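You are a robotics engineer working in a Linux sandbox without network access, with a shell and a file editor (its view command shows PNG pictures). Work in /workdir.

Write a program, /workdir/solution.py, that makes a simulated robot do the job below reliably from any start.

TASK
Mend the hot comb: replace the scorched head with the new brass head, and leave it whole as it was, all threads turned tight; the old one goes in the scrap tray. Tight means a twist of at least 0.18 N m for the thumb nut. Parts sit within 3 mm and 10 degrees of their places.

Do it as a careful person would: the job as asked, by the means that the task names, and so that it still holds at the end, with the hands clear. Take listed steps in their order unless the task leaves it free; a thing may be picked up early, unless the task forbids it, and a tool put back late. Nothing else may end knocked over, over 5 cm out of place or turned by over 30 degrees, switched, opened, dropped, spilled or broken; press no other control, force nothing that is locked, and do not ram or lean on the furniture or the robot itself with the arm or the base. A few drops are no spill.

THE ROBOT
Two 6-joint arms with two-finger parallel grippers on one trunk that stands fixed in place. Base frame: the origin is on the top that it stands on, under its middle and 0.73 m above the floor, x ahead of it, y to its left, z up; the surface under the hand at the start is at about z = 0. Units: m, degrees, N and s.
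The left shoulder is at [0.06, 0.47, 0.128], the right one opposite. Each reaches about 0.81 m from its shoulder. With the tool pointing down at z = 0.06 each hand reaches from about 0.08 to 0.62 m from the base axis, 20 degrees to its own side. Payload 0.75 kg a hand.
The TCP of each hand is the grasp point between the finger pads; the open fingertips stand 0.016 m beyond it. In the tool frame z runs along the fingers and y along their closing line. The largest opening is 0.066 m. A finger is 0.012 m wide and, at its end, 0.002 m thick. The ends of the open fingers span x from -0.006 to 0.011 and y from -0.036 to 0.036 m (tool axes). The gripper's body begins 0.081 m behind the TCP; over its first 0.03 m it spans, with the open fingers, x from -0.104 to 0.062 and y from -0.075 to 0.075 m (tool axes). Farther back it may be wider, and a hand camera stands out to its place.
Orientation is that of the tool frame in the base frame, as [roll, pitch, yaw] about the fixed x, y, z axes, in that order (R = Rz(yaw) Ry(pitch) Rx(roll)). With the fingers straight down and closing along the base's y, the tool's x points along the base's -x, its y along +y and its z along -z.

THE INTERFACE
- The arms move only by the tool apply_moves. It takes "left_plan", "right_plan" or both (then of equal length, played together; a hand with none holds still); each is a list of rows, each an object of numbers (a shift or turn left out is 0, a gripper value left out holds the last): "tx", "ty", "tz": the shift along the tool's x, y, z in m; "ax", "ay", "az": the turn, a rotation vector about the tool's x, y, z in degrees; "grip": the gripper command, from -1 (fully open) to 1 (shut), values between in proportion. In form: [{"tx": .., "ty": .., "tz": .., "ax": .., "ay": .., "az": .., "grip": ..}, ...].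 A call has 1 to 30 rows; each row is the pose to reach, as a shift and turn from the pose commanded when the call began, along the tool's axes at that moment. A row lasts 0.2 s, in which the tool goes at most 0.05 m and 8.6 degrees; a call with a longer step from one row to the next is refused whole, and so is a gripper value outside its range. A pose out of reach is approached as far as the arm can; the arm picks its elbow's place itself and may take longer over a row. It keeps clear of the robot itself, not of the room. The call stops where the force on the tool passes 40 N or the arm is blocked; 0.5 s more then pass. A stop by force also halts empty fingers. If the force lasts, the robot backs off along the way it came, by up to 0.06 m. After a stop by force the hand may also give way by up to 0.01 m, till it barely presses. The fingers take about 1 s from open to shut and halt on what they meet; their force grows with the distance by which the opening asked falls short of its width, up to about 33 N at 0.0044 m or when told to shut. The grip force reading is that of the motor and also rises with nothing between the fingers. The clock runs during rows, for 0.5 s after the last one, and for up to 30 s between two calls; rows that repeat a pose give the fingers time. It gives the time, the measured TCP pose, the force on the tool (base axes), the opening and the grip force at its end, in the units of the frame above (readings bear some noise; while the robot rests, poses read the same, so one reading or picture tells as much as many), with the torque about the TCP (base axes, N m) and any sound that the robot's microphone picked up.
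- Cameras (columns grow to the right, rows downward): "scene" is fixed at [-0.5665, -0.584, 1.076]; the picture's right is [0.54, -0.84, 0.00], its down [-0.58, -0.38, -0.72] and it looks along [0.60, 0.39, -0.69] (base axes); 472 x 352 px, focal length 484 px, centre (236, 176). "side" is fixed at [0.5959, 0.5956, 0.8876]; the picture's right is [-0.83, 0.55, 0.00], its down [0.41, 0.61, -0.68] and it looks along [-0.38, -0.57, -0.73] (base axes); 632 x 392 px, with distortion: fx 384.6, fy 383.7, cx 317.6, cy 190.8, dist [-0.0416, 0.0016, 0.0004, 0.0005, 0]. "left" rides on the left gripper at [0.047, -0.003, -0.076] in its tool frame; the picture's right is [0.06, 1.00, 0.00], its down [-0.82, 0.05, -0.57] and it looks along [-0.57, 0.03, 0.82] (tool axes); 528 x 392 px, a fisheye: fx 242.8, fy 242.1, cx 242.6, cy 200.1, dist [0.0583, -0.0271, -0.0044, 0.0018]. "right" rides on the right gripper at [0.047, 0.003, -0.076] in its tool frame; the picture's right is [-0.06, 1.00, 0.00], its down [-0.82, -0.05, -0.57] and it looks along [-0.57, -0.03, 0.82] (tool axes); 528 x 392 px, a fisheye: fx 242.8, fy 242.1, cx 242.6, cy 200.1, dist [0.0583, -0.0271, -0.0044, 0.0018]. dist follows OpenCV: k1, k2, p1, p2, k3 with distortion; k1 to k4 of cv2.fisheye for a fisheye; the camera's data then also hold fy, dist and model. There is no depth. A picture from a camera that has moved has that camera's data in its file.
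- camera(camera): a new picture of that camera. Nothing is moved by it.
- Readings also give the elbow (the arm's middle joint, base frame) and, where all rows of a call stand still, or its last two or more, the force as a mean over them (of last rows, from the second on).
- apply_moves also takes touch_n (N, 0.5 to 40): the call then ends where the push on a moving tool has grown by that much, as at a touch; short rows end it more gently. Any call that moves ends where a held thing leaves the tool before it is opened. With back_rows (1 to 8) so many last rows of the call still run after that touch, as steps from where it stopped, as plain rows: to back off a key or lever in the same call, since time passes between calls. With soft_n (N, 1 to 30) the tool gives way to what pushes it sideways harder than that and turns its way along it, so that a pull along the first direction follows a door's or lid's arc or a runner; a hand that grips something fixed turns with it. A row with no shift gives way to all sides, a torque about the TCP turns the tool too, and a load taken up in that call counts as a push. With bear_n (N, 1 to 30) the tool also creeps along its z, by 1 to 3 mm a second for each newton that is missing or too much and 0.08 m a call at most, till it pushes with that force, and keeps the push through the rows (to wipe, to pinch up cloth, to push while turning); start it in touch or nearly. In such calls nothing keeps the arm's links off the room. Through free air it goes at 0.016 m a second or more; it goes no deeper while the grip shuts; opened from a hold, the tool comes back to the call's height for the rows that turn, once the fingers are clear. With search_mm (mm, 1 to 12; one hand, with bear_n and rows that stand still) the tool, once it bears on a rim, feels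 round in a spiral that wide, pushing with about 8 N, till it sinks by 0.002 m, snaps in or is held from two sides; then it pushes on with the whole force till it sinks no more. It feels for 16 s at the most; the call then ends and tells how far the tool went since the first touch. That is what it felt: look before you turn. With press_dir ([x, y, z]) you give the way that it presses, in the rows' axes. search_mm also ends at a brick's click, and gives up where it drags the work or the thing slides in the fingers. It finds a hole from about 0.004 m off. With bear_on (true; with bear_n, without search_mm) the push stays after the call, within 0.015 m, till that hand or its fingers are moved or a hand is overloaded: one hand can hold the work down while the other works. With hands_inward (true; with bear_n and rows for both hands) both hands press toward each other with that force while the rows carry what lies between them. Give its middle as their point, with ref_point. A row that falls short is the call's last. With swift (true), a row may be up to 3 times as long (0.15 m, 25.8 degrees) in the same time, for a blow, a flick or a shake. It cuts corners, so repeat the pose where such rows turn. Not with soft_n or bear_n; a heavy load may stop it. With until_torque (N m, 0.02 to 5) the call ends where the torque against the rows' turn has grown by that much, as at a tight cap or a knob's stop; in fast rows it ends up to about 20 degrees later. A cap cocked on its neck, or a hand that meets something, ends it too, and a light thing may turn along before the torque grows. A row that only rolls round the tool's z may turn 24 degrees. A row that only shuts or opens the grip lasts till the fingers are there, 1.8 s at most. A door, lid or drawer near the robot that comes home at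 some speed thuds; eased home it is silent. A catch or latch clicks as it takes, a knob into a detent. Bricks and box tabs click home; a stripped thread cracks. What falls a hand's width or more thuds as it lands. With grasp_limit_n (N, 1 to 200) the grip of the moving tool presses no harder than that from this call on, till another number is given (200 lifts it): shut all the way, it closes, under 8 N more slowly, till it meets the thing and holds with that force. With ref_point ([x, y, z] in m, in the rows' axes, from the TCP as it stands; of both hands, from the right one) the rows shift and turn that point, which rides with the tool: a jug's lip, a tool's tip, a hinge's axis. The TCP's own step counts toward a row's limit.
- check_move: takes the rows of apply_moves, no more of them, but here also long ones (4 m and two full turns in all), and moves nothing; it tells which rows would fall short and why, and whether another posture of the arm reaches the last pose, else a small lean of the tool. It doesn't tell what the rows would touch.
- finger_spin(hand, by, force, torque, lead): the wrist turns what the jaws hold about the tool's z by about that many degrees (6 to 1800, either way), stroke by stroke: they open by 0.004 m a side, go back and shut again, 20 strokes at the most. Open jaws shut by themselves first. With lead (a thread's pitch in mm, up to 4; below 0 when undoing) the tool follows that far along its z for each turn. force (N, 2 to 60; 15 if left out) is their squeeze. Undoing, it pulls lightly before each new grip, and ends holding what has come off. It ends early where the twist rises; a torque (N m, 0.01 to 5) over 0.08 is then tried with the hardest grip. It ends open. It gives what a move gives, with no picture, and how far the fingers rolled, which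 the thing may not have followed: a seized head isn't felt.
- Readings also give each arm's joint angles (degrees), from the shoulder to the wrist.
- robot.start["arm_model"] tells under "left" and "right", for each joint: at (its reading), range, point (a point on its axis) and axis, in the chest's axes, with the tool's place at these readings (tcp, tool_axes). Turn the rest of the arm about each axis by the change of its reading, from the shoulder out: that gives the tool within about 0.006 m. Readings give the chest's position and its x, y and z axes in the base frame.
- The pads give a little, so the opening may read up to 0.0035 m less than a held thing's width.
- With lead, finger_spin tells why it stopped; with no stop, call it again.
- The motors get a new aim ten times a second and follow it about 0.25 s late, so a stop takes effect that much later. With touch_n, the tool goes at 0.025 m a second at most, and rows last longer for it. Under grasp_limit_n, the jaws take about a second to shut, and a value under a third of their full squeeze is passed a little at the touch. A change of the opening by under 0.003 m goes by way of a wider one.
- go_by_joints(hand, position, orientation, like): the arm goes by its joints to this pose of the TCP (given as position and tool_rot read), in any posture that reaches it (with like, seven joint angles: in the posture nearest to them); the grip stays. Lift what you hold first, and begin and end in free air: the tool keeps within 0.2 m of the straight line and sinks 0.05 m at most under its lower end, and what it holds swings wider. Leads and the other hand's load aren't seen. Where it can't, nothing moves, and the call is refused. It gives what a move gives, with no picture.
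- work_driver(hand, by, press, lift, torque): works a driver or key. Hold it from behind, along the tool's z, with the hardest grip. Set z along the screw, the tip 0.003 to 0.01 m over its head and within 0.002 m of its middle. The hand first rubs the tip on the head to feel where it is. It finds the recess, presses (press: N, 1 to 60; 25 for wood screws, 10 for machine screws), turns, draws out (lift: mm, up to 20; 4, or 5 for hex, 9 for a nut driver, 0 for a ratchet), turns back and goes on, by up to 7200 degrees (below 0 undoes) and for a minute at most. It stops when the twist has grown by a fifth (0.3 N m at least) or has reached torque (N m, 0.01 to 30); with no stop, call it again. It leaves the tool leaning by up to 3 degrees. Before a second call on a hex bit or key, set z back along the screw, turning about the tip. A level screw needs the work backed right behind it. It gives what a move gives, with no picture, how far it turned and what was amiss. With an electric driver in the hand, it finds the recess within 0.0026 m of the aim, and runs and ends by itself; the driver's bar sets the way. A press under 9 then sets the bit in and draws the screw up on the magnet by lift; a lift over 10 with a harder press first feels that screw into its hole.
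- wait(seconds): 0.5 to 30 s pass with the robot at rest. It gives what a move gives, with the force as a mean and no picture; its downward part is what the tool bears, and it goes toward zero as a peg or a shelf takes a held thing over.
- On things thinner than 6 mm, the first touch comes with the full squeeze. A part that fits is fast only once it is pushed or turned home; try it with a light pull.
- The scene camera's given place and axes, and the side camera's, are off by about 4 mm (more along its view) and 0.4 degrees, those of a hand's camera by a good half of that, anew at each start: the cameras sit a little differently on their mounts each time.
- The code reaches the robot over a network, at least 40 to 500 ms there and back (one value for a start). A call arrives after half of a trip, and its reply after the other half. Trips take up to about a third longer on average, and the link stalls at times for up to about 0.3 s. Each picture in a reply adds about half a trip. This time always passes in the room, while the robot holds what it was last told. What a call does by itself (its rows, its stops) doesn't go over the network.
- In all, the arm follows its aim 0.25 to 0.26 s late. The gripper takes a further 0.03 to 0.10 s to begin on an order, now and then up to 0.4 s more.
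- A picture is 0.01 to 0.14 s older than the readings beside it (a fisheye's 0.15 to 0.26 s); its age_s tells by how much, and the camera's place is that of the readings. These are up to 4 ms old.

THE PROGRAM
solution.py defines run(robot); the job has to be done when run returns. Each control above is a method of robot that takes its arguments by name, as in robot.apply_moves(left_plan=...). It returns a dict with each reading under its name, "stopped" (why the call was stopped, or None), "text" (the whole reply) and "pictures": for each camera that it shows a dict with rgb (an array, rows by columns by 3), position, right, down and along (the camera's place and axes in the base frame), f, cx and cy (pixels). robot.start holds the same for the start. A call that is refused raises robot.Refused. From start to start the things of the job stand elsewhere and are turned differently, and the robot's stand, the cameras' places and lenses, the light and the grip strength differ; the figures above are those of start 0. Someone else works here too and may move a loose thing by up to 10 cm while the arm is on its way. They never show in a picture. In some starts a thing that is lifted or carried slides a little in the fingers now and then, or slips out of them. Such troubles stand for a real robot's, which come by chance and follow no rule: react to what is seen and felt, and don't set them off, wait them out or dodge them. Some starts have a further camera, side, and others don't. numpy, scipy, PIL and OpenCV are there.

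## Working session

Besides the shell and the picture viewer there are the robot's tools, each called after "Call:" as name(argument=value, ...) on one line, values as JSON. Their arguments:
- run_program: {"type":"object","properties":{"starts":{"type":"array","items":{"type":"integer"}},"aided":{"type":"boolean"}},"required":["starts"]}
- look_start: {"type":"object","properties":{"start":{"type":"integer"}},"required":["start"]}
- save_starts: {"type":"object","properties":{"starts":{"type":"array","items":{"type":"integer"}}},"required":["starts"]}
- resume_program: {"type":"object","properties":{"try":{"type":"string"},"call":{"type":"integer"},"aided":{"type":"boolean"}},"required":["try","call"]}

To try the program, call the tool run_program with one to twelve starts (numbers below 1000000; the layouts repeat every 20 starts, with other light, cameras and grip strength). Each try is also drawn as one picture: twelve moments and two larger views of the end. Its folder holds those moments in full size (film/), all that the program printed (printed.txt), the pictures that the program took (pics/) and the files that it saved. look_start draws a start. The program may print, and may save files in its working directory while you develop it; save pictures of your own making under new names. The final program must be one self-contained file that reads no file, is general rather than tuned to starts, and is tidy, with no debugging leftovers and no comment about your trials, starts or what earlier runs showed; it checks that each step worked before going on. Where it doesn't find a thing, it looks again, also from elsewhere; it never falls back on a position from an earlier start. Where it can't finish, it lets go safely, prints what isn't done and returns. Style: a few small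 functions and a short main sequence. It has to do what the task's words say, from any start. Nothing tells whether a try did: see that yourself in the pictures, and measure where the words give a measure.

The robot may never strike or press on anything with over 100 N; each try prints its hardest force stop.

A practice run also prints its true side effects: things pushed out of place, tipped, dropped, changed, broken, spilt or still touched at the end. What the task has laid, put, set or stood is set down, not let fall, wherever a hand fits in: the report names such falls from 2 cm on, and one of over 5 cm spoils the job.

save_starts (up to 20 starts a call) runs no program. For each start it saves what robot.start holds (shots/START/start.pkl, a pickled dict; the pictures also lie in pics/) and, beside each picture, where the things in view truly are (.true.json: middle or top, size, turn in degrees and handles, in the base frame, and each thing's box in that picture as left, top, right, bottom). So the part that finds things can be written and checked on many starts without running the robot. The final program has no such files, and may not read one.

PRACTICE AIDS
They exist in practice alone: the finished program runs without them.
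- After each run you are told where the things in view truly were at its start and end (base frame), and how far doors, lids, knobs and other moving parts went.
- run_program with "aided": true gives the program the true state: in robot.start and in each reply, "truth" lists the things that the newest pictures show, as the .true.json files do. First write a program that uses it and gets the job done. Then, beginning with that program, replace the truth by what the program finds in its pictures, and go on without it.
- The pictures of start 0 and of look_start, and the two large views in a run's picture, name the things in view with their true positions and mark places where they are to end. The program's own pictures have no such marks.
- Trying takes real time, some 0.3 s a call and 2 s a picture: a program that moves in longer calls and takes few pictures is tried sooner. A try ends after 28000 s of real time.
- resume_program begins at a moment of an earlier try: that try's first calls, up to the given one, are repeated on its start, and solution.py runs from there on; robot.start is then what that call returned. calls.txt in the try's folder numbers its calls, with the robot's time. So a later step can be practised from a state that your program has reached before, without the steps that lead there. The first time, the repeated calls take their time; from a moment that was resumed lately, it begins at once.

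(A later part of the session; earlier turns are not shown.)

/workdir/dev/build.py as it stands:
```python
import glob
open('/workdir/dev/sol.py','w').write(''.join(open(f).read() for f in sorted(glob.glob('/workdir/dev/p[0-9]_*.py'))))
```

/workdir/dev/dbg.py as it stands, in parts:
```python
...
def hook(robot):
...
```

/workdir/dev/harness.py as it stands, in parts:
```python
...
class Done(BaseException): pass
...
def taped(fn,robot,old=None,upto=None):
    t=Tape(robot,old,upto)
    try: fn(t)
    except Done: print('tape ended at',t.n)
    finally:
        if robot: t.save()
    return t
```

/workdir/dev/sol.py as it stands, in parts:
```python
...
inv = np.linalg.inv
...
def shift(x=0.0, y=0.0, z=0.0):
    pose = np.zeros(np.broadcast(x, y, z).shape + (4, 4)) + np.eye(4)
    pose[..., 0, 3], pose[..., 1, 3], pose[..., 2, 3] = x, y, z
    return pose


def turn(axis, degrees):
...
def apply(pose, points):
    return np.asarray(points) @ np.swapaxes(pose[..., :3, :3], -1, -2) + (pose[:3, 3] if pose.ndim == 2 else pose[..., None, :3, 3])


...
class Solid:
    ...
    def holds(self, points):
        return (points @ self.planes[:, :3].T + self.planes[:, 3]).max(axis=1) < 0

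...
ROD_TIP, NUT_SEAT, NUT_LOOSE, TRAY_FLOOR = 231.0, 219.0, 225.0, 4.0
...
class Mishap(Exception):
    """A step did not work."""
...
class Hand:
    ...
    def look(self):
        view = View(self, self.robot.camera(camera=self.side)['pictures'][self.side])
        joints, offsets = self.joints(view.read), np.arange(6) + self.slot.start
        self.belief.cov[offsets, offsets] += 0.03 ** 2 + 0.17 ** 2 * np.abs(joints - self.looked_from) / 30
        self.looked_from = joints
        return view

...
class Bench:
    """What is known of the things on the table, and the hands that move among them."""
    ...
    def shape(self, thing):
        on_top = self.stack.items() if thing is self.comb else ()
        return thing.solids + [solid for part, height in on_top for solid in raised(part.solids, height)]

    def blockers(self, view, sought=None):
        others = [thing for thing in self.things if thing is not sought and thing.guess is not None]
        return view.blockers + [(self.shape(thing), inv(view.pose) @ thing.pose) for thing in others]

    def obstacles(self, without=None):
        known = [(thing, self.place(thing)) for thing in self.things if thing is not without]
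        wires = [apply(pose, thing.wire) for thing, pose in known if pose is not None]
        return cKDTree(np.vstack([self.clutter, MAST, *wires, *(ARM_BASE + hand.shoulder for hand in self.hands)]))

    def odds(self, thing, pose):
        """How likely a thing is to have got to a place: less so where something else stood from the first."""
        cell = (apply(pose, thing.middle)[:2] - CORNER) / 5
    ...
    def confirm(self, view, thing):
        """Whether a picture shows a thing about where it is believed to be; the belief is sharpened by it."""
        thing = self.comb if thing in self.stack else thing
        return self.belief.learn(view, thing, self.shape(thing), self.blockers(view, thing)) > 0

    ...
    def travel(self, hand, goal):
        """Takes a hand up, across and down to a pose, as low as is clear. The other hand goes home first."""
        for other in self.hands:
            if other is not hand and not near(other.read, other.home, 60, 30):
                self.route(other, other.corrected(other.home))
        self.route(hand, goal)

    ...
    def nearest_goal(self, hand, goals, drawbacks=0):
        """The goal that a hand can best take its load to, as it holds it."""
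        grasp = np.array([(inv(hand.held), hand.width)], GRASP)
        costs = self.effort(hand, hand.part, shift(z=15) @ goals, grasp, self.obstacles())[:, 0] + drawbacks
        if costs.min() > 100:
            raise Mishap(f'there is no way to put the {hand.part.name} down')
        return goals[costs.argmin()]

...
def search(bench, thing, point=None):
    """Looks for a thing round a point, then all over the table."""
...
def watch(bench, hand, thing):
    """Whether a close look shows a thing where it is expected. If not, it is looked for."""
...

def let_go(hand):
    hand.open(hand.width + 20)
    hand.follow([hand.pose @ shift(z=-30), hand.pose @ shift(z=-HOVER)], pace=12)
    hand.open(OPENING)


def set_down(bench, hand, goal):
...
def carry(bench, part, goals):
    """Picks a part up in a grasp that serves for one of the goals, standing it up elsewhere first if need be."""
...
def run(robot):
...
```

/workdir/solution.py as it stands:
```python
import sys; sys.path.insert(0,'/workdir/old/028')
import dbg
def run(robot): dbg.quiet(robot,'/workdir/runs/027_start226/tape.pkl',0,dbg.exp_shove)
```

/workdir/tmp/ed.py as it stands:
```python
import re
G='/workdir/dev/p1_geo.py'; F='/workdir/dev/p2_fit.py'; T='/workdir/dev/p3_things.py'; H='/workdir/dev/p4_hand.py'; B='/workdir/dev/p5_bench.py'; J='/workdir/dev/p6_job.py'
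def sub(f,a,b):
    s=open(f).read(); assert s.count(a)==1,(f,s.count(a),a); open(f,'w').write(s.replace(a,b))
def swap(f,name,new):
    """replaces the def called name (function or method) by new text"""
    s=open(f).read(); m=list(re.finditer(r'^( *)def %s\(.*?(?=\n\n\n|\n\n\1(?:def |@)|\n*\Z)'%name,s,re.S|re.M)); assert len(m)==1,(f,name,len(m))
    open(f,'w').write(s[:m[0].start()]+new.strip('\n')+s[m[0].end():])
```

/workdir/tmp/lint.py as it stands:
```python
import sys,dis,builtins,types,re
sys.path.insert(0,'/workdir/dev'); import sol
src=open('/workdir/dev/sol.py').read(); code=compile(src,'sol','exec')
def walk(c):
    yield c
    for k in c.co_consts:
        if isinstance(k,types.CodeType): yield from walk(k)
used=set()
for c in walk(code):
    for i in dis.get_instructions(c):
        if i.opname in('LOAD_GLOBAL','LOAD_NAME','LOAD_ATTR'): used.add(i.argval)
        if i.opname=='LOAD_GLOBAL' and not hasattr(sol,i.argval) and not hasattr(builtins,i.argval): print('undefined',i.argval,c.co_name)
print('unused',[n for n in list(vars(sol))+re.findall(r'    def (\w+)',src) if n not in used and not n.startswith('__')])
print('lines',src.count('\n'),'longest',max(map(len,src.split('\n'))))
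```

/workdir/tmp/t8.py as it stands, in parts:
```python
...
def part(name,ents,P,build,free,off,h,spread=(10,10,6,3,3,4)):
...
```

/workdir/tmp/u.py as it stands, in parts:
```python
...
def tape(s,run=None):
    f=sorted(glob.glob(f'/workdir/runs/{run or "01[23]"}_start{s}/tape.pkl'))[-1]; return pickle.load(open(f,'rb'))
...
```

```bash
cd /workdir; cat dev/p1_geo.py; cat dev/p2_fit.py; cat dev/freeze.sh
```

```text
"""Replaces the scorched head of the hot comb with the brass one. Lengths are in mm, angles in degrees, poses are 4 x 4."""
from contextlib import suppress
from functools import cached_property
from itertools import chain, product

import cv2
import numpy as np
from scipy import ndimage
from scipy.linalg import block_diag
from scipy.spatial import ConvexHull, cKDTree
from scipy.spatial.transform import Rotation

# ---------------------------------------------------------------- geometry

inv = np.linalg.inv
norm = np.linalg.norm


def shift(x=0.0, y=0.0, z=0.0):
    pose = np.zeros(np.broadcast(x, y, z).shape + (4, 4)) + np.eye(4)
    pose[..., 0, 3], pose[..., 1, 3], pose[..., 2, 3] = x, y, z
    return pose


def turn(axis, degrees):
    i, j = {'x': (1, 2), 'y': (2, 0), 'z': (0, 1)}[axis]
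    pose = np.zeros(np.shape(degrees) + (4, 4)) + np.eye(4)
    pose[..., i, i] = pose[..., j, j] = np.cos(np.radians(degrees))
    pose[..., j, i] = np.sin(np.radians(degrees))
    pose[..., i, j] = -pose[..., j, i]
    return pose


def frame(position, rotation):
    pose = shift(*position)
    pose[:3, :3] = rotation
    return pose


def nudge(step):
    """The pose that a step (shift and rotation vector) leads to."""
    pose = shift(*step[..., :3].T)
    pose[..., :3, :3] = Rotation.from_rotvec(step[..., 3:], degrees=True).as_matrix()
    return pose


def step_of(pose):
    return np.r_[pose[:3, 3], Rotation.from_matrix(pose[:3, :3]).as_rotvec(degrees=True)]


def adjoint(pose):
    """Carries a small step in the axes of pose over to the outer axes."""
    axes = pose[:3, :3]
    return np.block([[axes, np.radians(np.cross(pose[:3, 3], axes.T).T)], [np.zeros((3, 3)), axes]])


def apply(pose, points):
    return np.asarray(points) @ np.swapaxes(pose[..., :3, :3], -1, -2) + (pose[:3, 3] if pose.ndim == 2 else pose[..., None, :3, 3])


def unit(v):
    return v / np.maximum(norm(v, axis=-1, keepdims=True), 1e-12)


def bearing(y, x):
    return np.degrees(np.arctan2(y, x))


def angle(cosine):
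    return np.degrees(np.arccos(np.clip(cosine, -1, 1)))


def axes_of(pose):
    return frame((0, 0, 0), pose[:3, :3])


def near(a, b, mm, degrees):
    step = step_of(inv(a) @ b)
    return norm(step[:3]) < mm and norm(step[3:]) < degrees


def aim(heading, lean):
    """Tool axes: fingers down, then leant so that they and the camera point toward heading."""
    return turn('z', heading) @ turn('y', 180 - np.asarray(lean))


class Solid:
    """A convex body, from its corner points."""

    def __init__(self, points):
        self.points = np.asarray(points, float)
        hull = ConvexHull(self.points)
        face, corner = np.nonzero(hull.neighbors > np.arange(len(hull.neighbors))[:, None])
        sides = hull.equations[np.c_[face, hull.neighbors[face, corner]]]
        bend = np.sum(sides[:, 0, :3] * sides[:, 1, :3], axis=1)
        keep = bend < 0.99999
        self.ends = np.c_[hull.simplices[face, (corner + 1) % 3], hull.simplices[face, (corner + 2) % 3]][keep]
        self.sides, self.sharp = sides[keep], bend[keep] < 0.5
        self.planes = np.unique(hull.equations.round(5), axis=0)
        self.wire = np.vstack([np.linspace(a, b, int(norm(b - a) / 4) + 2) for a, b in self.points[self.ends]])

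    def edges(self, eye):
        """End points of the outline and of the sharp edges that face the eye."""
        facing = self.sides @ np.r_[eye, 1] > 0
        return self.points[self.ends[(facing[:, 0] != facing[:, 1]) | (self.sharp & facing.all(axis=1))]]

    def holds(self, points):
        return (points @ self.planes[:, :3].T + self.planes[:, 3]).max(axis=1) < 0

    def hides(self, eye, points):
        """Whether the sight lines from the eye to the points pass through this body."""
        gap = self.planes @ np.r_[eye, 1] + 0.3
        rate = (points - eye) @ self.planes[:, :3].T
        at = -gap / np.where(np.abs(rate) < 1e-9, 1e-9, rate)
        return np.where(rate < 0, at, 0).max(axis=1) < np.where(rate >= 0, at, 1).min(axis=1)


def lathe(*profile):
    angles = np.radians(np.arange(0, 360, 10))
    return Solid([(r * np.cos(a), r * np.sin(a), z) for r, z in profile for a in angles])


def prism(half_outline, z0, z1):
    return Solid([(x, side * y, z) for x, y in half_outline for side in (1, -1) for z in (z0, z1)])


def raised(solids, z):
    return [Solid(solid.points + (0, 0, z)) for solid in solids]


# ---------------------------------------------------------------- pictures

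CORNER = np.array([-80.0, -520.0])
SEEN = 0.4  # the least share of a thing's outline that a picture has to confirm
DRAWS = np.random.default_rng(0).normal(size=(1500, 6))


def camera_pose(picture):
    axes = Rotation.from_matrix(np.c_[picture['right'], picture['down'], picture['along']]).as_matrix()
    return frame(1000 * np.asarray(picture['position']), axes)


def table_grid(cell):
    """Points of the table top round the work place, a cell apart."""
    return np.moveaxis(np.mgrid[CORNER[0]:680:cell, CORNER[1]:520:cell, 0:1], 0, -1)[:, :, 0].astype(np.float32)


def sample(image, pixels):
    return cv2.remap(image.astype(np.float32), pixels.astype(np.float32), None, cv2.INTER_LINEAR)


class View:
    """A picture of a hand's fisheye camera."""

    def __init__(self, hand, picture):
        self.hand, self.rgb = hand, np.ascontiguousarray(picture['rgb'], np.uint8)
        self.read = camera_pose(picture) @ inv(hand.given_mount)
        self.lens = np.array([[picture['f'], 0, picture['cx']], [0, picture.get('fy', picture['f']), picture['cy']], [0, 0, 1]], float)
        self.dist = np.asarray(picture['dist'], float)
        self.image = cv2.GaussianBlur(np.sqrt(self.rgb.astype(np.float32) + 8), (0, 0), 0.6)
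        self.glare, self.slopes = self.rgb.min(axis=2) > 235, {}
        self.width = hand.width
        self.load = [(hand.part.solids, hand.held)] if hand.part else []

    @property
    def pose(self):
        return self.hand.corrected(self.read) @ self.hand.mount

    @property
    def blockers(self):
        """The hand and what it holds, as (solids, pose in camera axes)."""
        tool = inv(self.hand.mount)
        return [(fingers(self.width) + knuckles(self.width), tool)] + [(solids, tool @ held) for solids, held in self.load]

    def pixels(self, points):
        """Where points (camera axes) appear."""
        r = np.maximum(norm(points[..., :2], axis=-1, keepdims=True), 1e-9)
        off = np.minimum(np.arctan2(r, points[..., 2:]), 1.4)
        return points[..., :2] / r * off * np.polyval(np.r_[self.dist[::-1], 1], off ** 2) * np.diag(self.lens)[:2] + self.lens[:2, 2]

    def within(self, pixels):
        inside = np.all((pixels > 3) & (pixels < np.array(self.rgb.shape[1::-1]) - 4), axis=-1)
        return inside & (norm(pixels - self.lens[:2, 2], axis=-1) < 1.08 * self.lens[0, 0])

    def edginess(self, normals, pixels, blur):
        """How much (up to 1) the picture, rid of finer detail, looks like an edge across each normal near each pixel."""
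        if blur not in self.slopes:
            down, right = np.gradient(np.sqrt(cv2.medianBlur(self.rgb, 2 * blur + 3).astype(np.float32) + 8), axis=(0, 1))
            squares = np.dstack([np.sum(a * b, axis=2) for a, b in ((right, right), (right, down), (down, down))])
            self.slopes[blur] = cv2.GaussianBlur(squares / (squares[..., :1] + squares[..., 2:] + 0.2), (0, 0), blur)
        weights = np.c_[normals[:, 0] ** 2, 2 * normals.prod(axis=1), normals[:, 1] ** 2]
        return np.sqrt(np.abs(np.sum(sample(self.slopes[blur], pixels) * weights, axis=-1)))

    def covered(self, bodies):
        """The pixels that bodies, as (solids, pose in camera axes), cover."""
        mask = np.zeros(self.rgb.shape[:2], np.uint8)
        for solids, pose in bodies:
            for solid in solids:
                cv2.fillConvexPoly(mask, cv2.convexHull(self.pixels(apply(pose, solid.wire)).round().astype(np.int32)), 1)
        return mask > 0

    def shown(self, blockers):
        lit = self.within(np.dstack(np.mgrid[:len(self.rgb), :self.rgb.shape[1]][::-1]))
        return ndimage.binary_erosion(lit & ~self.covered(blockers), iterations=2)

    def coloured(self, thing, pose, blockers):
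        """The share of a thing's silhouette at a pose (camera axes) that has its colour."""
        inside = self.covered([(thing.patch, pose)]) & self.shown(blockers)
        return np.sum(thing.colour(*self.colours) & inside) / max(inside.sum(), 20)

    def holed(self, face):
        """Whether the middle of a round face (camera axes) is clearly darker than the rest of it."""
        rings = apply(face @ turn('z', np.arange(0, 360, 15)), [(r, 0, 0) for r in (1, 2, 3, 7, 8, 9)])
        light = sample(self.image.mean(axis=2), self.pixels(rings))
        return np.percentile(light[:, :3], 5) < 0.85 * np.percentile(light[:, 3:], 25)

    @cached_property
    def colours(self):
        """Blueness, greenness and brightness of each pixel, against those of the table: the bluest thing at the work place."""
        red, green, blue = np.moveaxis(np.log(cv2.GaussianBlur(self.rgb.astype(np.float32), (0, 0), 0.7) + 12), -1, 0)
        tints = np.dstack([blue - red, green - (red + blue) / 2, (red + green + blue) / 3])
        near = table_grid(5)[15:-15, 15:-15]
        samples = self.flatten(tints, near)[self.flatten(self.shown(self.blockers), near) > 0.99]
        bluest = samples[samples[:, 0] > np.percentile(samples[:, 0], 90) - 0.06] if len(samples) else np.zeros((1, 3))
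        return np.moveaxis(tints - np.median(bluest, axis=0), -1, 0)

    def flatten(self, image, points):
        """What an image of this view holds at a grid of points (base frame); 0 outside the picture."""
        return sample(image, self.pixels(apply(inv(self.pose), points)))


def outline(view, solids, pose, blockers=(), spacing=2.0):
    """Points along the visible edges of solids at pose (camera axes), and the edges' normals in the picture."""
    eye = inv(pose)[:3, 3]
    edges = [solid.edges(eye) for solid in solids]
    owner = np.repeat(np.arange(len(solids)), [len(e) for e in edges])
    ends = np.vstack(edges)
    length = np.minimum(norm(np.diff(view.pixels(apply(pose, ends)), axis=1)[:, 0], axis=1), 400)
    run = np.cumsum(length)
    marks = np.arange(spacing / 2, run[-1], spacing)
    index = np.searchsorted(run, marks)
    along = ends[index, 1] - ends[index, 0]
    points = ends[index, 0] + along * ((run[index] - marks) / length[index])[:, None]
    inward = points + 0.5 * unit(np.array([solid.points.mean(axis=0) for solid in solids])[owner[index]] - points)
    seen = apply(pose, points)
    pixels = view.pixels(seen)
    keep = view.within(pixels)
    for k, solid in enumerate(solids):
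        keep &= ~solid.hides(eye, points) & ~(solid.holds(inward) & (owner[index] != k))
    for others, place in blockers:
        for solid in others:
            keep &= ~solid.hides(inv(place)[:3, 3], apply(inv(place), seen))
    tangent = unit(view.pixels(apply(pose, points + unit(along) * 0.1)) - pixels)
    return points[keep], tangent[keep][:, ::-1] * [1, -1]


def nearest_edges(view, pixels, normals, reach):
    """Offset along each normal to the likeliest edge within reach (px), how distinct it is, and which side is brighter."""
    steps = np.arange(-reach - 1.5, reach + 1.51, 0.5)
    line = pixels[:, None] + normals[:, None] * steps[:, None]
    across = normals[:, None, ::-1] * [1, -1]
    profile = sum(sample(view.image, line + k * across) for k in (-1, 0, 1)) / 3
    change = profile[:, 4:] - profile[:, :-4]
    slope = norm(change, axis=2)
    before, here, after = slope[:, :-2], slope[:, 1:-1], slope[:, 2:]
    steps = steps[3:-3]
    peaks = here / (here + 1.5) * ((here >= before) & (here > after)) * np.exp(-(steps / reach) ** 2)
    best = np.arange(len(pixels)), peaks.argmax(axis=1)
    fine = 0.25 * (before[best] - after[best]) / np.minimum(before[best] - 2 * here[best] + after[best], -1e-6)
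    distinct = np.clip((here[best] - 0.35) / 1.2, 0, 1) * (peaks[best] > 0)
    return steps[best[1]] + np.clip(fine, -0.25, 0.25), distinct, np.tanh(change[:, 1:-1][best].sum(axis=1) / 8)


def refine(view, solids, guess, root, blockers=(), start=None, reaches=(7, 5, 4, 3, 2.5, 2, 2)):
    """Fits guess @ nudge(root @ x) to the picture's edges, with x expected near 0, give or take 1.

    Returns the share of the outline that the picture confirms, the pose, x and its covariance."""
    x = np.zeros(7)
    if start is not None:
        x[:6] = np.linalg.solve(root, step_of(inv(guess) @ start))
    for reach in reaches:
        pose = guess @ nudge(root @ x[:6])
        points, normals = outline(view, solids, pose, blockers)
        if len(points) < 12:
            return 0.0, guess, np.zeros(6), np.eye(6)
        pixels = view.pixels(apply(pose, points))
        offset, distinct, brighter = nearest_edges(view, pixels, normals, reach)
        moved = np.array([view.pixels(apply(guess @ nudge(root @ (x[:6] + d)), points)) for d in np.eye(6) * 1e-3])
        bloom = 0.3 * brighter
        jacobian = np.c_[np.sum((moved - pixels) * normals, axis=2).T / 1e-3, bloom]
        offset, step = offset - bloom * x[6], np.zeros(7)
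        for scale in (reach / 2, reach / 3, reach / 4):
            weight = distinct / (1 + ((offset - jacobian @ step) / scale) ** 2) ** 2 / (2.5 * scale) ** 2
            cov = inv(jacobian.T * weight @ jacobian + np.eye(7))
            step = cov @ (jacobian.T * weight @ offset - x)
        x = x + step
    return np.mean(distinct * np.exp(-(offset - jacobian @ step) ** 2)), guess @ nudge(root @ x[:6]), x[:6], cov[:6, :6]


def likely_poses(view, solids, guess, root, blockers):
    """Draws poses round the guess, and then ever closer round those whose outlines lie best on the picture's edges."""
    points, normals = outline(view, solids, guess, blockers, spacing=6)
    best = [np.zeros(6)]
    for spread, blur, count in ((1.6, 4, 16), (0.5, 2, 12), (0.15, 1, 4)) if len(points) else ():
        xs = np.resize(best, DRAWS.shape) + spread * DRAWS
        pixels = view.pixels(apply(guess @ nudge(xs @ root.T), points))
        scores = view.edginess(normals, pixels, blur).mean(axis=1) - 0.002 * np.sum(xs ** 2, axis=1)
        best = []
        while len(best) < count and scores.max() > -np.inf:
            best.append(xs[scores.argmax()])
            scores[norm(pixels - pixels[scores.argmax()], axis=2).mean(axis=1) < 2 + blur] = -np.inf
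    return guess @ nudge(np.array(best) @ root.T)


def best_fit(view, solids, guess, root, blockers, starts=()):
    starts = [guess, *starts, *likely_poses(view, solids, guess, root, blockers)]
    return max((refine(view, solids, guess, root, blockers, start) for start in starts), key=merit)


def merit(fit):
    return fit[0] - 0.004 * fit[2] @ fit[2]


def recognise(view, thing, solids, blockers):
    """The likeliest sightings of a thing, as (merit, resting pose, fitted pose in camera axes)."""
    sightings = []
    for match, pose in spot(view, thing, blockers):
        if match > 0.3:
            root = adjoint(inv(axes_of(pose))) @ np.diag([8, 8, 6, 2, 2, 10])
            score, fit, _, _ = refine(view, solids, inv(view.pose) @ pose, root, blockers)
            sightings += [(score * match, pose, fit)] if score > 0.3 else []
    return sorted(sightings, key=lambda item: -item[0])[:4]


def spot(view, thing, blockers):
    """Resting poses of a thing whose silhouette matches a patch of its colour, as (match, pose): the best few for each patch and stance."""
    cell, eye = 2.0, view.pose[:3, 3]
    signed = np.where(thing.colour(*view.colours), 1, np.where(view.glare, 0, -1)) * view.shown(blockers)
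    flat = view.flatten(signed, table_grid(cell))
    size = thing.size / cell
    patches = cv2.GaussianBlur(flat, (0, 0), size / 4) - 0.7 * cv2.GaussianBlur(flat, (0, 0), size)
    steep = norm(table_grid(cell)[..., :2] - eye[:2], axis=2) < 1.2 * eye[2]
    peaks = np.argwhere((patches == ndimage.maximum_filter(patches, int(size))) & (cv2.GaussianBlur(flat, (0, 0), size / 8) > 0.2) & steep)
    found = []
    for peak, stance in product(sorted(peaks, key=lambda at: -patches[tuple(at)])[:4], thing.stances):
        tries = []
        for heading in range(0, 360, 15):
            pose = turn('z', heading) @ stance
            middle = apply(pose, thing.middle)
            shrink = 1 - middle[2] / eye[2]
            pose = shift(*(eye[:2] + (CORNER + peak * cell - eye[:2]) * shrink - middle[:2])) @ pose
            sights = [apply(pose, solid.points) - eye for solid in thing.patch]
            shadows = [(eye[:2] + s[:, :2] * eye[2] / np.maximum(-s[:, 2:], eye[2] / 4) - CORNER) / cell for s in sights]
            match, offset = match_silhouette(flat, shadows)
            tries.append((match, shift(*(offset * cell * shrink)) @ pose))
        found += sorted(tries, key=lambda item: -item[0])[:6 if len(thing.stances) == 1 else 2]
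    return found


def match_silhouette(flat, shadows, rim=4, play=7):
    """How well (up to 1) the convex shadows cover a patch in flat and no more, and the shift in cells at which they do."""
    low = np.vstack(shadows).min(axis=0).astype(int) - rim - 1
    inside = np.zeros(np.vstack(shadows).max(axis=0).astype(int) + rim + 2 - low, np.uint8)
    for shadow in shadows:
        cv2.fillConvexPoly(inside, cv2.convexHull(((shadow - low)[:, ::-1] * 8).round().astype(np.int32)), 1, shift=3)
    around = cv2.dilate(inside, np.ones((2 * rim + 1, 2 * rim + 1))) - inside
    template = (inside / inside.sum() - around / around.sum()).astype(np.float32) / 2
    window = cv2.warpAffine(flat, np.c_[np.eye(2), play - low[::-1]], tuple(int(n) + 2 * play for n in inside.shape[::-1]))
    matches = cv2.matchTemplate(window, template, cv2.TM_CCORR)
    return matches.max(), np.array(np.unravel_index(matches.argmax(), matches.shape)) - play


#!/bin/bash
# usage: freeze.sh TAG ['extra args for quiet']  -> frozen copy in old/TAG, solution.py = stub
cd /workdir; python dev/build.py; mkdir -p old/$1; cp dev/sol.py dev/harness.py old/$1/; sed "s#/workdir/dev#/workdir/old/$1#" dev/dbg.py > old/$1/dbg.py
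printf "import sys; sys.path.insert(0,'/workdir/old/$1')\nimport dbg\ndef run(robot): dbg.quiet(robot$2)\n" > solution.py
```

```bash
cd /workdir; cat dev/harness.py; cat dev/dbg.py; ls runs | tail -30 | tr '\n' ' '; cat tmp/snap.py | head -40
```

```text
import pickle, sys, traceback, os
class Done(BaseException): pass
class Refused(Exception): pass
class Tape:
    """wraps the robot: records; optionally replays `upto` calls of an older tape first"""
    def __init__(s, robot=None, old=None, upto=None):
        s.robot=robot; s.Refused=robot.Refused if robot else Refused
        s.old=pickle.load(open(old,'rb')) if old else []
        if upto is not None:
            keep=[];n=0
            for e in s.old:
                if e[0]!='start' and not isinstance(e[2],str):
                    n+=1
                    if n>upto: break
                keep.append(e)
            s.old=keep
        s.start=s.old[0][2] if old else robot.start
        s.tape=[('start',None,s.start)]; s.truth={}; s.note(s.start)
    def note(s,r):
        for t in r.get('truth') or []: s.truth[t['name']]=dict(t,at=len(s.tape)-1)
    @property
    def n(s): return len(s.tape)-1
    def __getattr__(s,name):
        if name[0]=='_': raise AttributeError(name)
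        def call(**kw):
            i=len(s.tape)
            if i<len(s.old):
                e=s.old[i]
                if e[0]!=name: print('REPLAY MISMATCH at',i,e[0],name); raise Done()
                r=e[2]
            elif s.robot is None or i>800: raise Done()
            else:
                try: r=getattr(s.robot,name)(**kw)
                except s.Refused as e: r=str(e)
            s.tape.append((name,kw,r))
            if isinstance(r,str): raise s.Refused(r)
            s.note(r); return r
        return call
    def save(s): pickle.dump(s.tape,open('tape.pkl','wb'))
def taped(fn,robot,old=None,upto=None):
    t=Tape(robot,old,upto)
    try: fn(t)
    except Done: print('tape ended at',t.n)
    finally:
        if robot: t.save()
    return t
import sys; sys.path.insert(0,'/workdir/dev')
import sol
from sol import *
from harness import taped, Tape
np.set_printoptions(precision=1,suppress=True,linewidth=200)
NAMES={'comb':'thumb nut'}
def hook(robot):
    def stamp(): return '[%d]'%robot.n
    def wrap(obj,name,after):
        f=getattr(obj,name); f=getattr(f,'orig',f)
        def g(*a,**k):
            r=f(*a,**k); after(r,*a,**k); return r
        g.orig=f; setattr(obj,name,g)
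    def tr(name):
        t=robot.truth.get(name)
        return None if t is None else '%s y%s t%s%s'%((1000*np.array(t['centre'])).round().astype(int),t['yaw'],t.get('tilt'),'' if t['at']==len(robot.tape)-1 else ' (old)')
    def conf(r,b,view,thing):
        th=b.comb if thing in b.stack else thing
        p=th.pose; print(stamp(),'  see',th.name,'%.2f'%b.belief.last[0],'|x| %.1f'%b.belief.last[1],'at',p[:3,3],'yaw %.1f'%bearing(p[1,0],p[0,0]),'dhand',step_of(inv(b.belief.last[2])@inv(view.pose)@p))
    wrap(Bench,'confirm',conf)
    f=getattr(Belief.learn,'orig',Belief.learn)
    def learn(s,view,thing,*a,**k):
        before=inv(view.pose)@thing.pose; r=f(s,view,thing,*a,**k); s.last=(sol.LAST[0],norm(sol.LAST[2]),before); return r
    learn.orig=f; Belief.learn=learn
    sol.HIST=[]
    def bf(r,*a,**k): sol.HIST=sol.HIST[-2:]+[r[0]]; sol.LAST=r
    wrap(sol,'best_fit',bf)
    def plan(r,b,part,goals):
        if r is None: print(stamp(),'NO PLAN',part.name); return
        h,g,goal=r; T=b.place(part)@g['tool']; G=goal@g['tool']
        print(stamp(),'PLAN',part.name,h.side,'w',g['width'],'pick',T[:3,3],'lean %.0f'%bearing(-T[2,0],-T[2,2]),'hd %.0f'%bearing(T[0,1]*-1,T[1,1]),'goal',goal[:3,3],'lean %.0f'%bearing(-G[2,0],-G[2,2]),'hd %.0f'%bearing(G[0,1]*-1,G[1,1]),'direct' if any(np.array_equal(goal,w) for w in goals) else 'DETOUR')
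    wrap(Bench,'plan',plan)
    wrap(Bench,'plan_shove',lambda r,b,part:print(stamp(),'SHOVE',part.name,r[0].side,r[1][:3,3],'lean %.0f'%bearing(-r[1][2,0],-r[1][2,2]),'hd %.0f'%bearing(-r[1][0,1],r[1][1,1]),r[2],'truth',tr(part.name)))
    wrap(Bench,'cheapest',lambda r,*a:print('     opt %.1f'%r[0],end=''))
    def find(r,b,thing,views): print(stamp(),'find',thing.name,len(views),r,thing.pose[:3,3] if r else '',apply(thing.pose,thing.middle) if r else '','truth',tr(NAMES.get(thing.name,thing.name)))
    wrap(Bench,'find',find)
    def load(r,h):
        p=inv(B[0].comb.pose)@h.pose@h.held
        print(stamp(),'  load %.2f/%.2f/%.2f'%tuple(sol.HIST),'slip',step_of(inv(shift(*PAD))@h.held@h.grasp['tool']@shift(*PAD)),'in comb',step_of(p) if p[2,2]>0 else step_of(p@END_FOR_END),'mid',apply(h.pose@h.held,h.part.middle),'truth',tr(h.part.name))
    wrap(Hand,'look_past_load',load)
    def mor(r,b,v,part): print(stamp(),'  on rod',part.name,b.stack.get(part),'col %.2f'%sol.COL,'truth',tr(part.name))
    wrap(Bench,'measure_on_rod',mor)
    def col(r,*a): sol.COL=r
    wrap(View,'coloured',col); sol.COL=0
    def rd(tag):
        def f(r,h,*a,**k):
            R=h.reading; print(stamp(),' ',tag,a if tag!='approach' else step_of(inv(a[0])@h.pose),k or '','t',R['time'],'p',h.pose[:3,3],'w %.1f'%h.width,'F',R[h.side+'_force'],'M',R[h.side+'_moment'],(R['stopped'] or '')[:110],[l for l in R['text'].split('\n') if not l.startswith(('left','right','chest','time','stopped'))] or '')
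        return f
    for n in ('press','shut','approach','roll'): wrap(Hand,n,rd(n))
    B=[]
    wrap(Bench,'__init__',lambda r,b,*a:B.append(b))
    def mis(r,e,*a): print(stamp(),'MISHAP',a,np.round(sol.HIST,2).tolist() if 'shifted' in a[0] else '')
    Mishap.__init__=lambda e,*a:mis(0,e,*a)

import io, contextlib
def quiet(robot, old=None, upto=None, fn=None):
    """runs with the log going to log.txt, and prints only a digest"""
    buf=io.StringIO()
    def main(t): hook(t); (fn or sol.run)(t)
    try:
        with contextlib.redirect_stdout(buf): taped(main,robot,old,upto)
    finally:
        open('log.txt','w').write(buf.getvalue())
        print('\n'.join(l[:160] for l in buf.getvalue().split('\n') if any(k in l for k in ('MISHAP','Not done','mended','MISMATCH')))[-1200:])

def exp_nut(robot):
    b=Bench(robot); survey(b); nut=b.nut
    def pics(tag):
        p=apply(nut.pose,nut.middle) if nut.guess is not None else 1000*np.array(robot.truth['thumb nut']['centre'])
        for d,l in ((170,0),(70,25)):
            for v in b.circle(p*(1,1,0),d,l): print('[%d] PIC'%robot.n,tag,d,robot.truth['thumb nut'])
    def to(k):
        goals=b.free_spots()@nut.stances[k]
        cost,hand,grasp,goal=b.cheapest(nut,goals,0,b.obstacles(nut)); print('TO',k,cost)
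        b.plan=lambda *a:(hand,grasp,goal)
        take(b,nut,goals); del b.plan
        return hand,goal
    unscrew(b)
    for k in (1,2,1,0):
        set_down(b,*to(k)); pics('stance%d'%k)
    hand,goal=to(0)
    b.travel(hand,shift(z=200)@goal@inv(hand.held)); hand.open(66); hand.look(); pics('dropped')

def exp_shove(robot):
    import pickle
    b=Bench(robot); old=pickle.loads(pickle.load(open('/workdir/runs/027_start226/plan.pkl','rb'))[-1][1])[0]
    b.__dict__.update(old.__dict__)
    for t in b.things: t.wire=np.vstack([s.wire for s in t.solids])
    for h in b.hands: h.robot=robot
    insist(b,put_on,b.new_head)
    insist(b,shove,b.guard); insist(b,put_on,b.guard)
    insist(b,shove,b.nut); insist(b,tighten,b.nut); withdraw(b); print('mended?')
025_start168 025_start169 025_start175 025_start176 025_start179 026_start160 026_start165 026_start180 026_start183 026_start185 026_start186 026_start187 026_start189 026_start194 026_start196 026_start197 026_start199 027_start166 027_start181 027_start182 027_start184 027_start186 027_start188 027_start190 027_start192 027_start195 027_start198 027_start206 027_start226 028_start226 # python tmp/snap.py TAG START : replays and pickles the bench at each route / find call
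import sys,io,contextlib,pickle
tag,s=sys.argv[1:3]
sys.path.insert(0,f'/workdir/old/{tag}')
import sol,harness,numpy as np
from sol import *
T=[]; snaps={'route':[],'find':[],'plan':[]}
def dump(b,*a):
    keep=[(h.robot,h.reading) for h in b.hands]
    for h in b.hands: h.robot=None; h.reading={k:v for k,v in h.reading.items() if k!='pictures'}
    for x in a:
        for v in (x if isinstance(x,list) else []): v.slopes={}
    blob=pickle.dumps((b,*a))
    for h,k in zip(b.hands,keep): h.robot,h.reading=k
    return blob
def wrap(name):
    f=getattr(Bench,name)
    def g(b,*a):
        if name!='find' or T[0].n>40: snaps[name].append((T[0].n,dump(b,*a),dict(T[0].truth)))
        return f(b,*a)
    setattr(Bench,name,g)
wrap('route'); wrap('find'); wrap('plan')
def main(t): T.append(t); sol.run(t)
with contextlib.redirect_stdout(io.StringIO()): harness.taped(main,None,f'/workdir/runs/{tag}_start{s}/tape.pkl',*map(int,sys.argv[3:]))
for k,v in snaps.items(): pickle.dump(v,open(f'/workdir/runs/{tag}_start{s}/{k}.pkl','wb'))
print(s,T[0].n,{k:len(v) for k,v in snaps.items()})
```

```bash
cd /workdir/tmp; cp -r ../dev ../old/pre_tray; cat > e_tray.py <<'EOF'
from ed import *
swap(B,'blockers','''
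    def blockers(self, view, sought=None):
        """What may hide the thing sought. The open tray does not hide the head that goes into it."""
        spared = (sought, self.tray) if sought is self.old_head else (sought,)
        others = [thing for thing in self.things if thing not in spared and thing.guess is not None]
        return view.blockers + [(self.shape(thing), inv(view.pose) @ thing.pose) for thing in others]

    def in_tray(self, part):
        place = self.place(part)
        return place is not None and bool(self.tray.solids[0].holds(apply(inv(self.tray.pose) @ place @ shift(*part.middle), [(0, 0, 0)]) * (1, 1, 0) + (0, 0, TRAY_FLOOR))[0])
''')
swap(B,'in_tray','''
    def in_tray(self, part):
        place = self.place(part)
        return place is not None and np.all(np.abs(apply(inv(self.tray.pose) @ place, part.middle)[:2]) < (60, 45))
''')
sub(J,'''    let_go(hand)
    bench.confirm(hand.look(), part)
''','''    let_go(hand)
    if not bench.confirm(hand.look(), part):
        search(bench, part, apply(part.pose, part.middle))
''')
swap(J,'scrap','''
def lay_in_tray(bench, part):
    def places():
        return bench.tray.pose @ shift(z=TRAY_FLOOR) @ turn('z', np.arange(0, 360, 15)) @ shift(x=-part.middle[0])

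    hand, goal = carry(bench, part, places())
    for _ in range(3):
        bench.travel(hand, shift(z=90) @ goal @ inv(hand.held))
        there = watch(bench, hand, bench.tray)
        goal = bench.nearest_goal(hand, places())
        if there:
            return set_down(bench, hand, goal)
    raise Mishap('the scrap tray could not be made out')


def scrap(bench, part):
    if bench.tray.guess is None:
        search(bench, bench.tray)
    if not bench.in_tray(part):
        lay_in_tray(bench, part)
    if not bench.in_tray(part):
        raise Mishap(f'the {part.name} is not in the tray')
''')
EOF
python e_tray.py; cd ..; python dev/build.py; python tmp/lint.py
cat > tmp/rp_tray.py <<'EOF'
import sys,io,contextlib
sys.path.insert(0,'/workdir/dev')
import dbg,sol,harness
buf=io.StringIO()
f=sol.Bench.in_tray
def g(b,p):
    r=f(b,p); print('INTRAY',r, None if b.place(p) is None else sol.apply(sol.inv(b.tray.pose)@b.place(p),p.middle))
    if r: raise harness.Done()
    return r
sol.Bench.in_tray=g
def main(t): dbg.hook(t); sol.run(t)
with contextlib.redirect_stdout(buf): harness.taped(main,None,f'/workdir/runs/{sys.argv[1]}/tape.pkl')
L=buf.getvalue().split('\n'); print(sys.argv[1]); print('\n'.join(l[:170] for l in L[-6:]))
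EOF
(timeout 200 python tmp/rp_tray.py 027_start181 & timeout 200 python tmp/rp_tray.py 027_start190; wait); grep -h "see scorched" runs/027_start181/log.txt runs/027_start190/log.txt | cut -c1-150
```

```text
unused ['run', 'across', 'tool', 'height', 'cost', 'sunk', 'centre', 'places']
lines 1392 longest 149
027_start181
[166]   press (4,) {'rows': 8} t 341.1 p [180.8 199.2  41.4] w 17.6 F [-0.8, 0.5, 5.6] M [0.07, -0.25, 0.2]  
[167]   press (4,) {'rows': 8} t 343.2 p [181.1 198.6  41.3] w 17.6 F [-1.1, 0.0, 6.8] M [0.0, -0.08, 0.11]  
[171]   see scorched head 0.72 |x| 1.4 at [185.4 197.6   4. ] yaw -25.9 dhand [ 3.8  0.6  2.   0.  -0.5 -0.1]
INTRAY True [-0.   5.8 40.1]
tape ended at 171

027_start190
[168]   press (4,) {'rows': 8} t 363.4 p [182.1 197.6  38.7] w 17.6 F [-1.6, -1.3, 6.9] M [0.07, -0.22, 0.2]  
[169]   press (4,) {'rows': 8} t 365.7 p [182.2 197.5  38.6] w 17.6 F [-1.1, -1.1, 6.1] M [-0.02, -0.24, 0.16]  
[173]   see scorched head 0.97 |x| 2.2 at [183.6 197.9   4. ] yaw -25.6 dhand [ 0.2  0.   2.9  0.5 -0.5 -0.3]
INTRAY True [ 0.5  1.3 40.2]
tape ended at 173

[171]   see scorched head 0.70 |x| 0.5 at [182.9 198.5   4. ] yaw -25.7 dhand [-1.4  0.7  0.3  0.  -0.1  0.1]
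[173]   see scorched head 0.96 |x| 1.7 at [184.8 197.    4. ] yaw -25.9 dhand [ 2.  -0.1  2.6  0.4 -0.6 -0.4]
```

```bash
cd /workdir; cp dev/sol.py solution.py; cp solution.py old/final_029.py; md5sum solution.py; grep -n "open(\|pickle\|import " solution.py | grep -v "hand.open\|def open"; grep -n "#" solution.py | grep -v "# -----"
```

```text
97d0dcbefc8808ff6e1d453020c11f28  solution.py
2:from contextlib import suppress
3:from functools import cached_property
4:from itertools import chain, product
6:import cv2
7:import numpy as np
8:from scipy import ndimage
9:from scipy.linalg import block_diag
10:from scipy.spatial import ConvexHull, cKDTree
11:from scipy.spatial.transform import Rotation
134:SEEN = 0.4  # the least share of a thing's outline that a picture has to confirm
455:# The comb's own axes: the origin is on its rod's axis, x runs along the teeth, z up.
524:TRUEST_POSTURE = np.array([0, 5, 115, 0, 55, 0])  # here the errors nearly cancel at the TCP
1211:TIGHT = 0.36  # N m at the wrist: twice what is asked, for the wrist's friction shows in it
1309:PATIENCE = 1500  # s, after which a step that fails twice is given up
```

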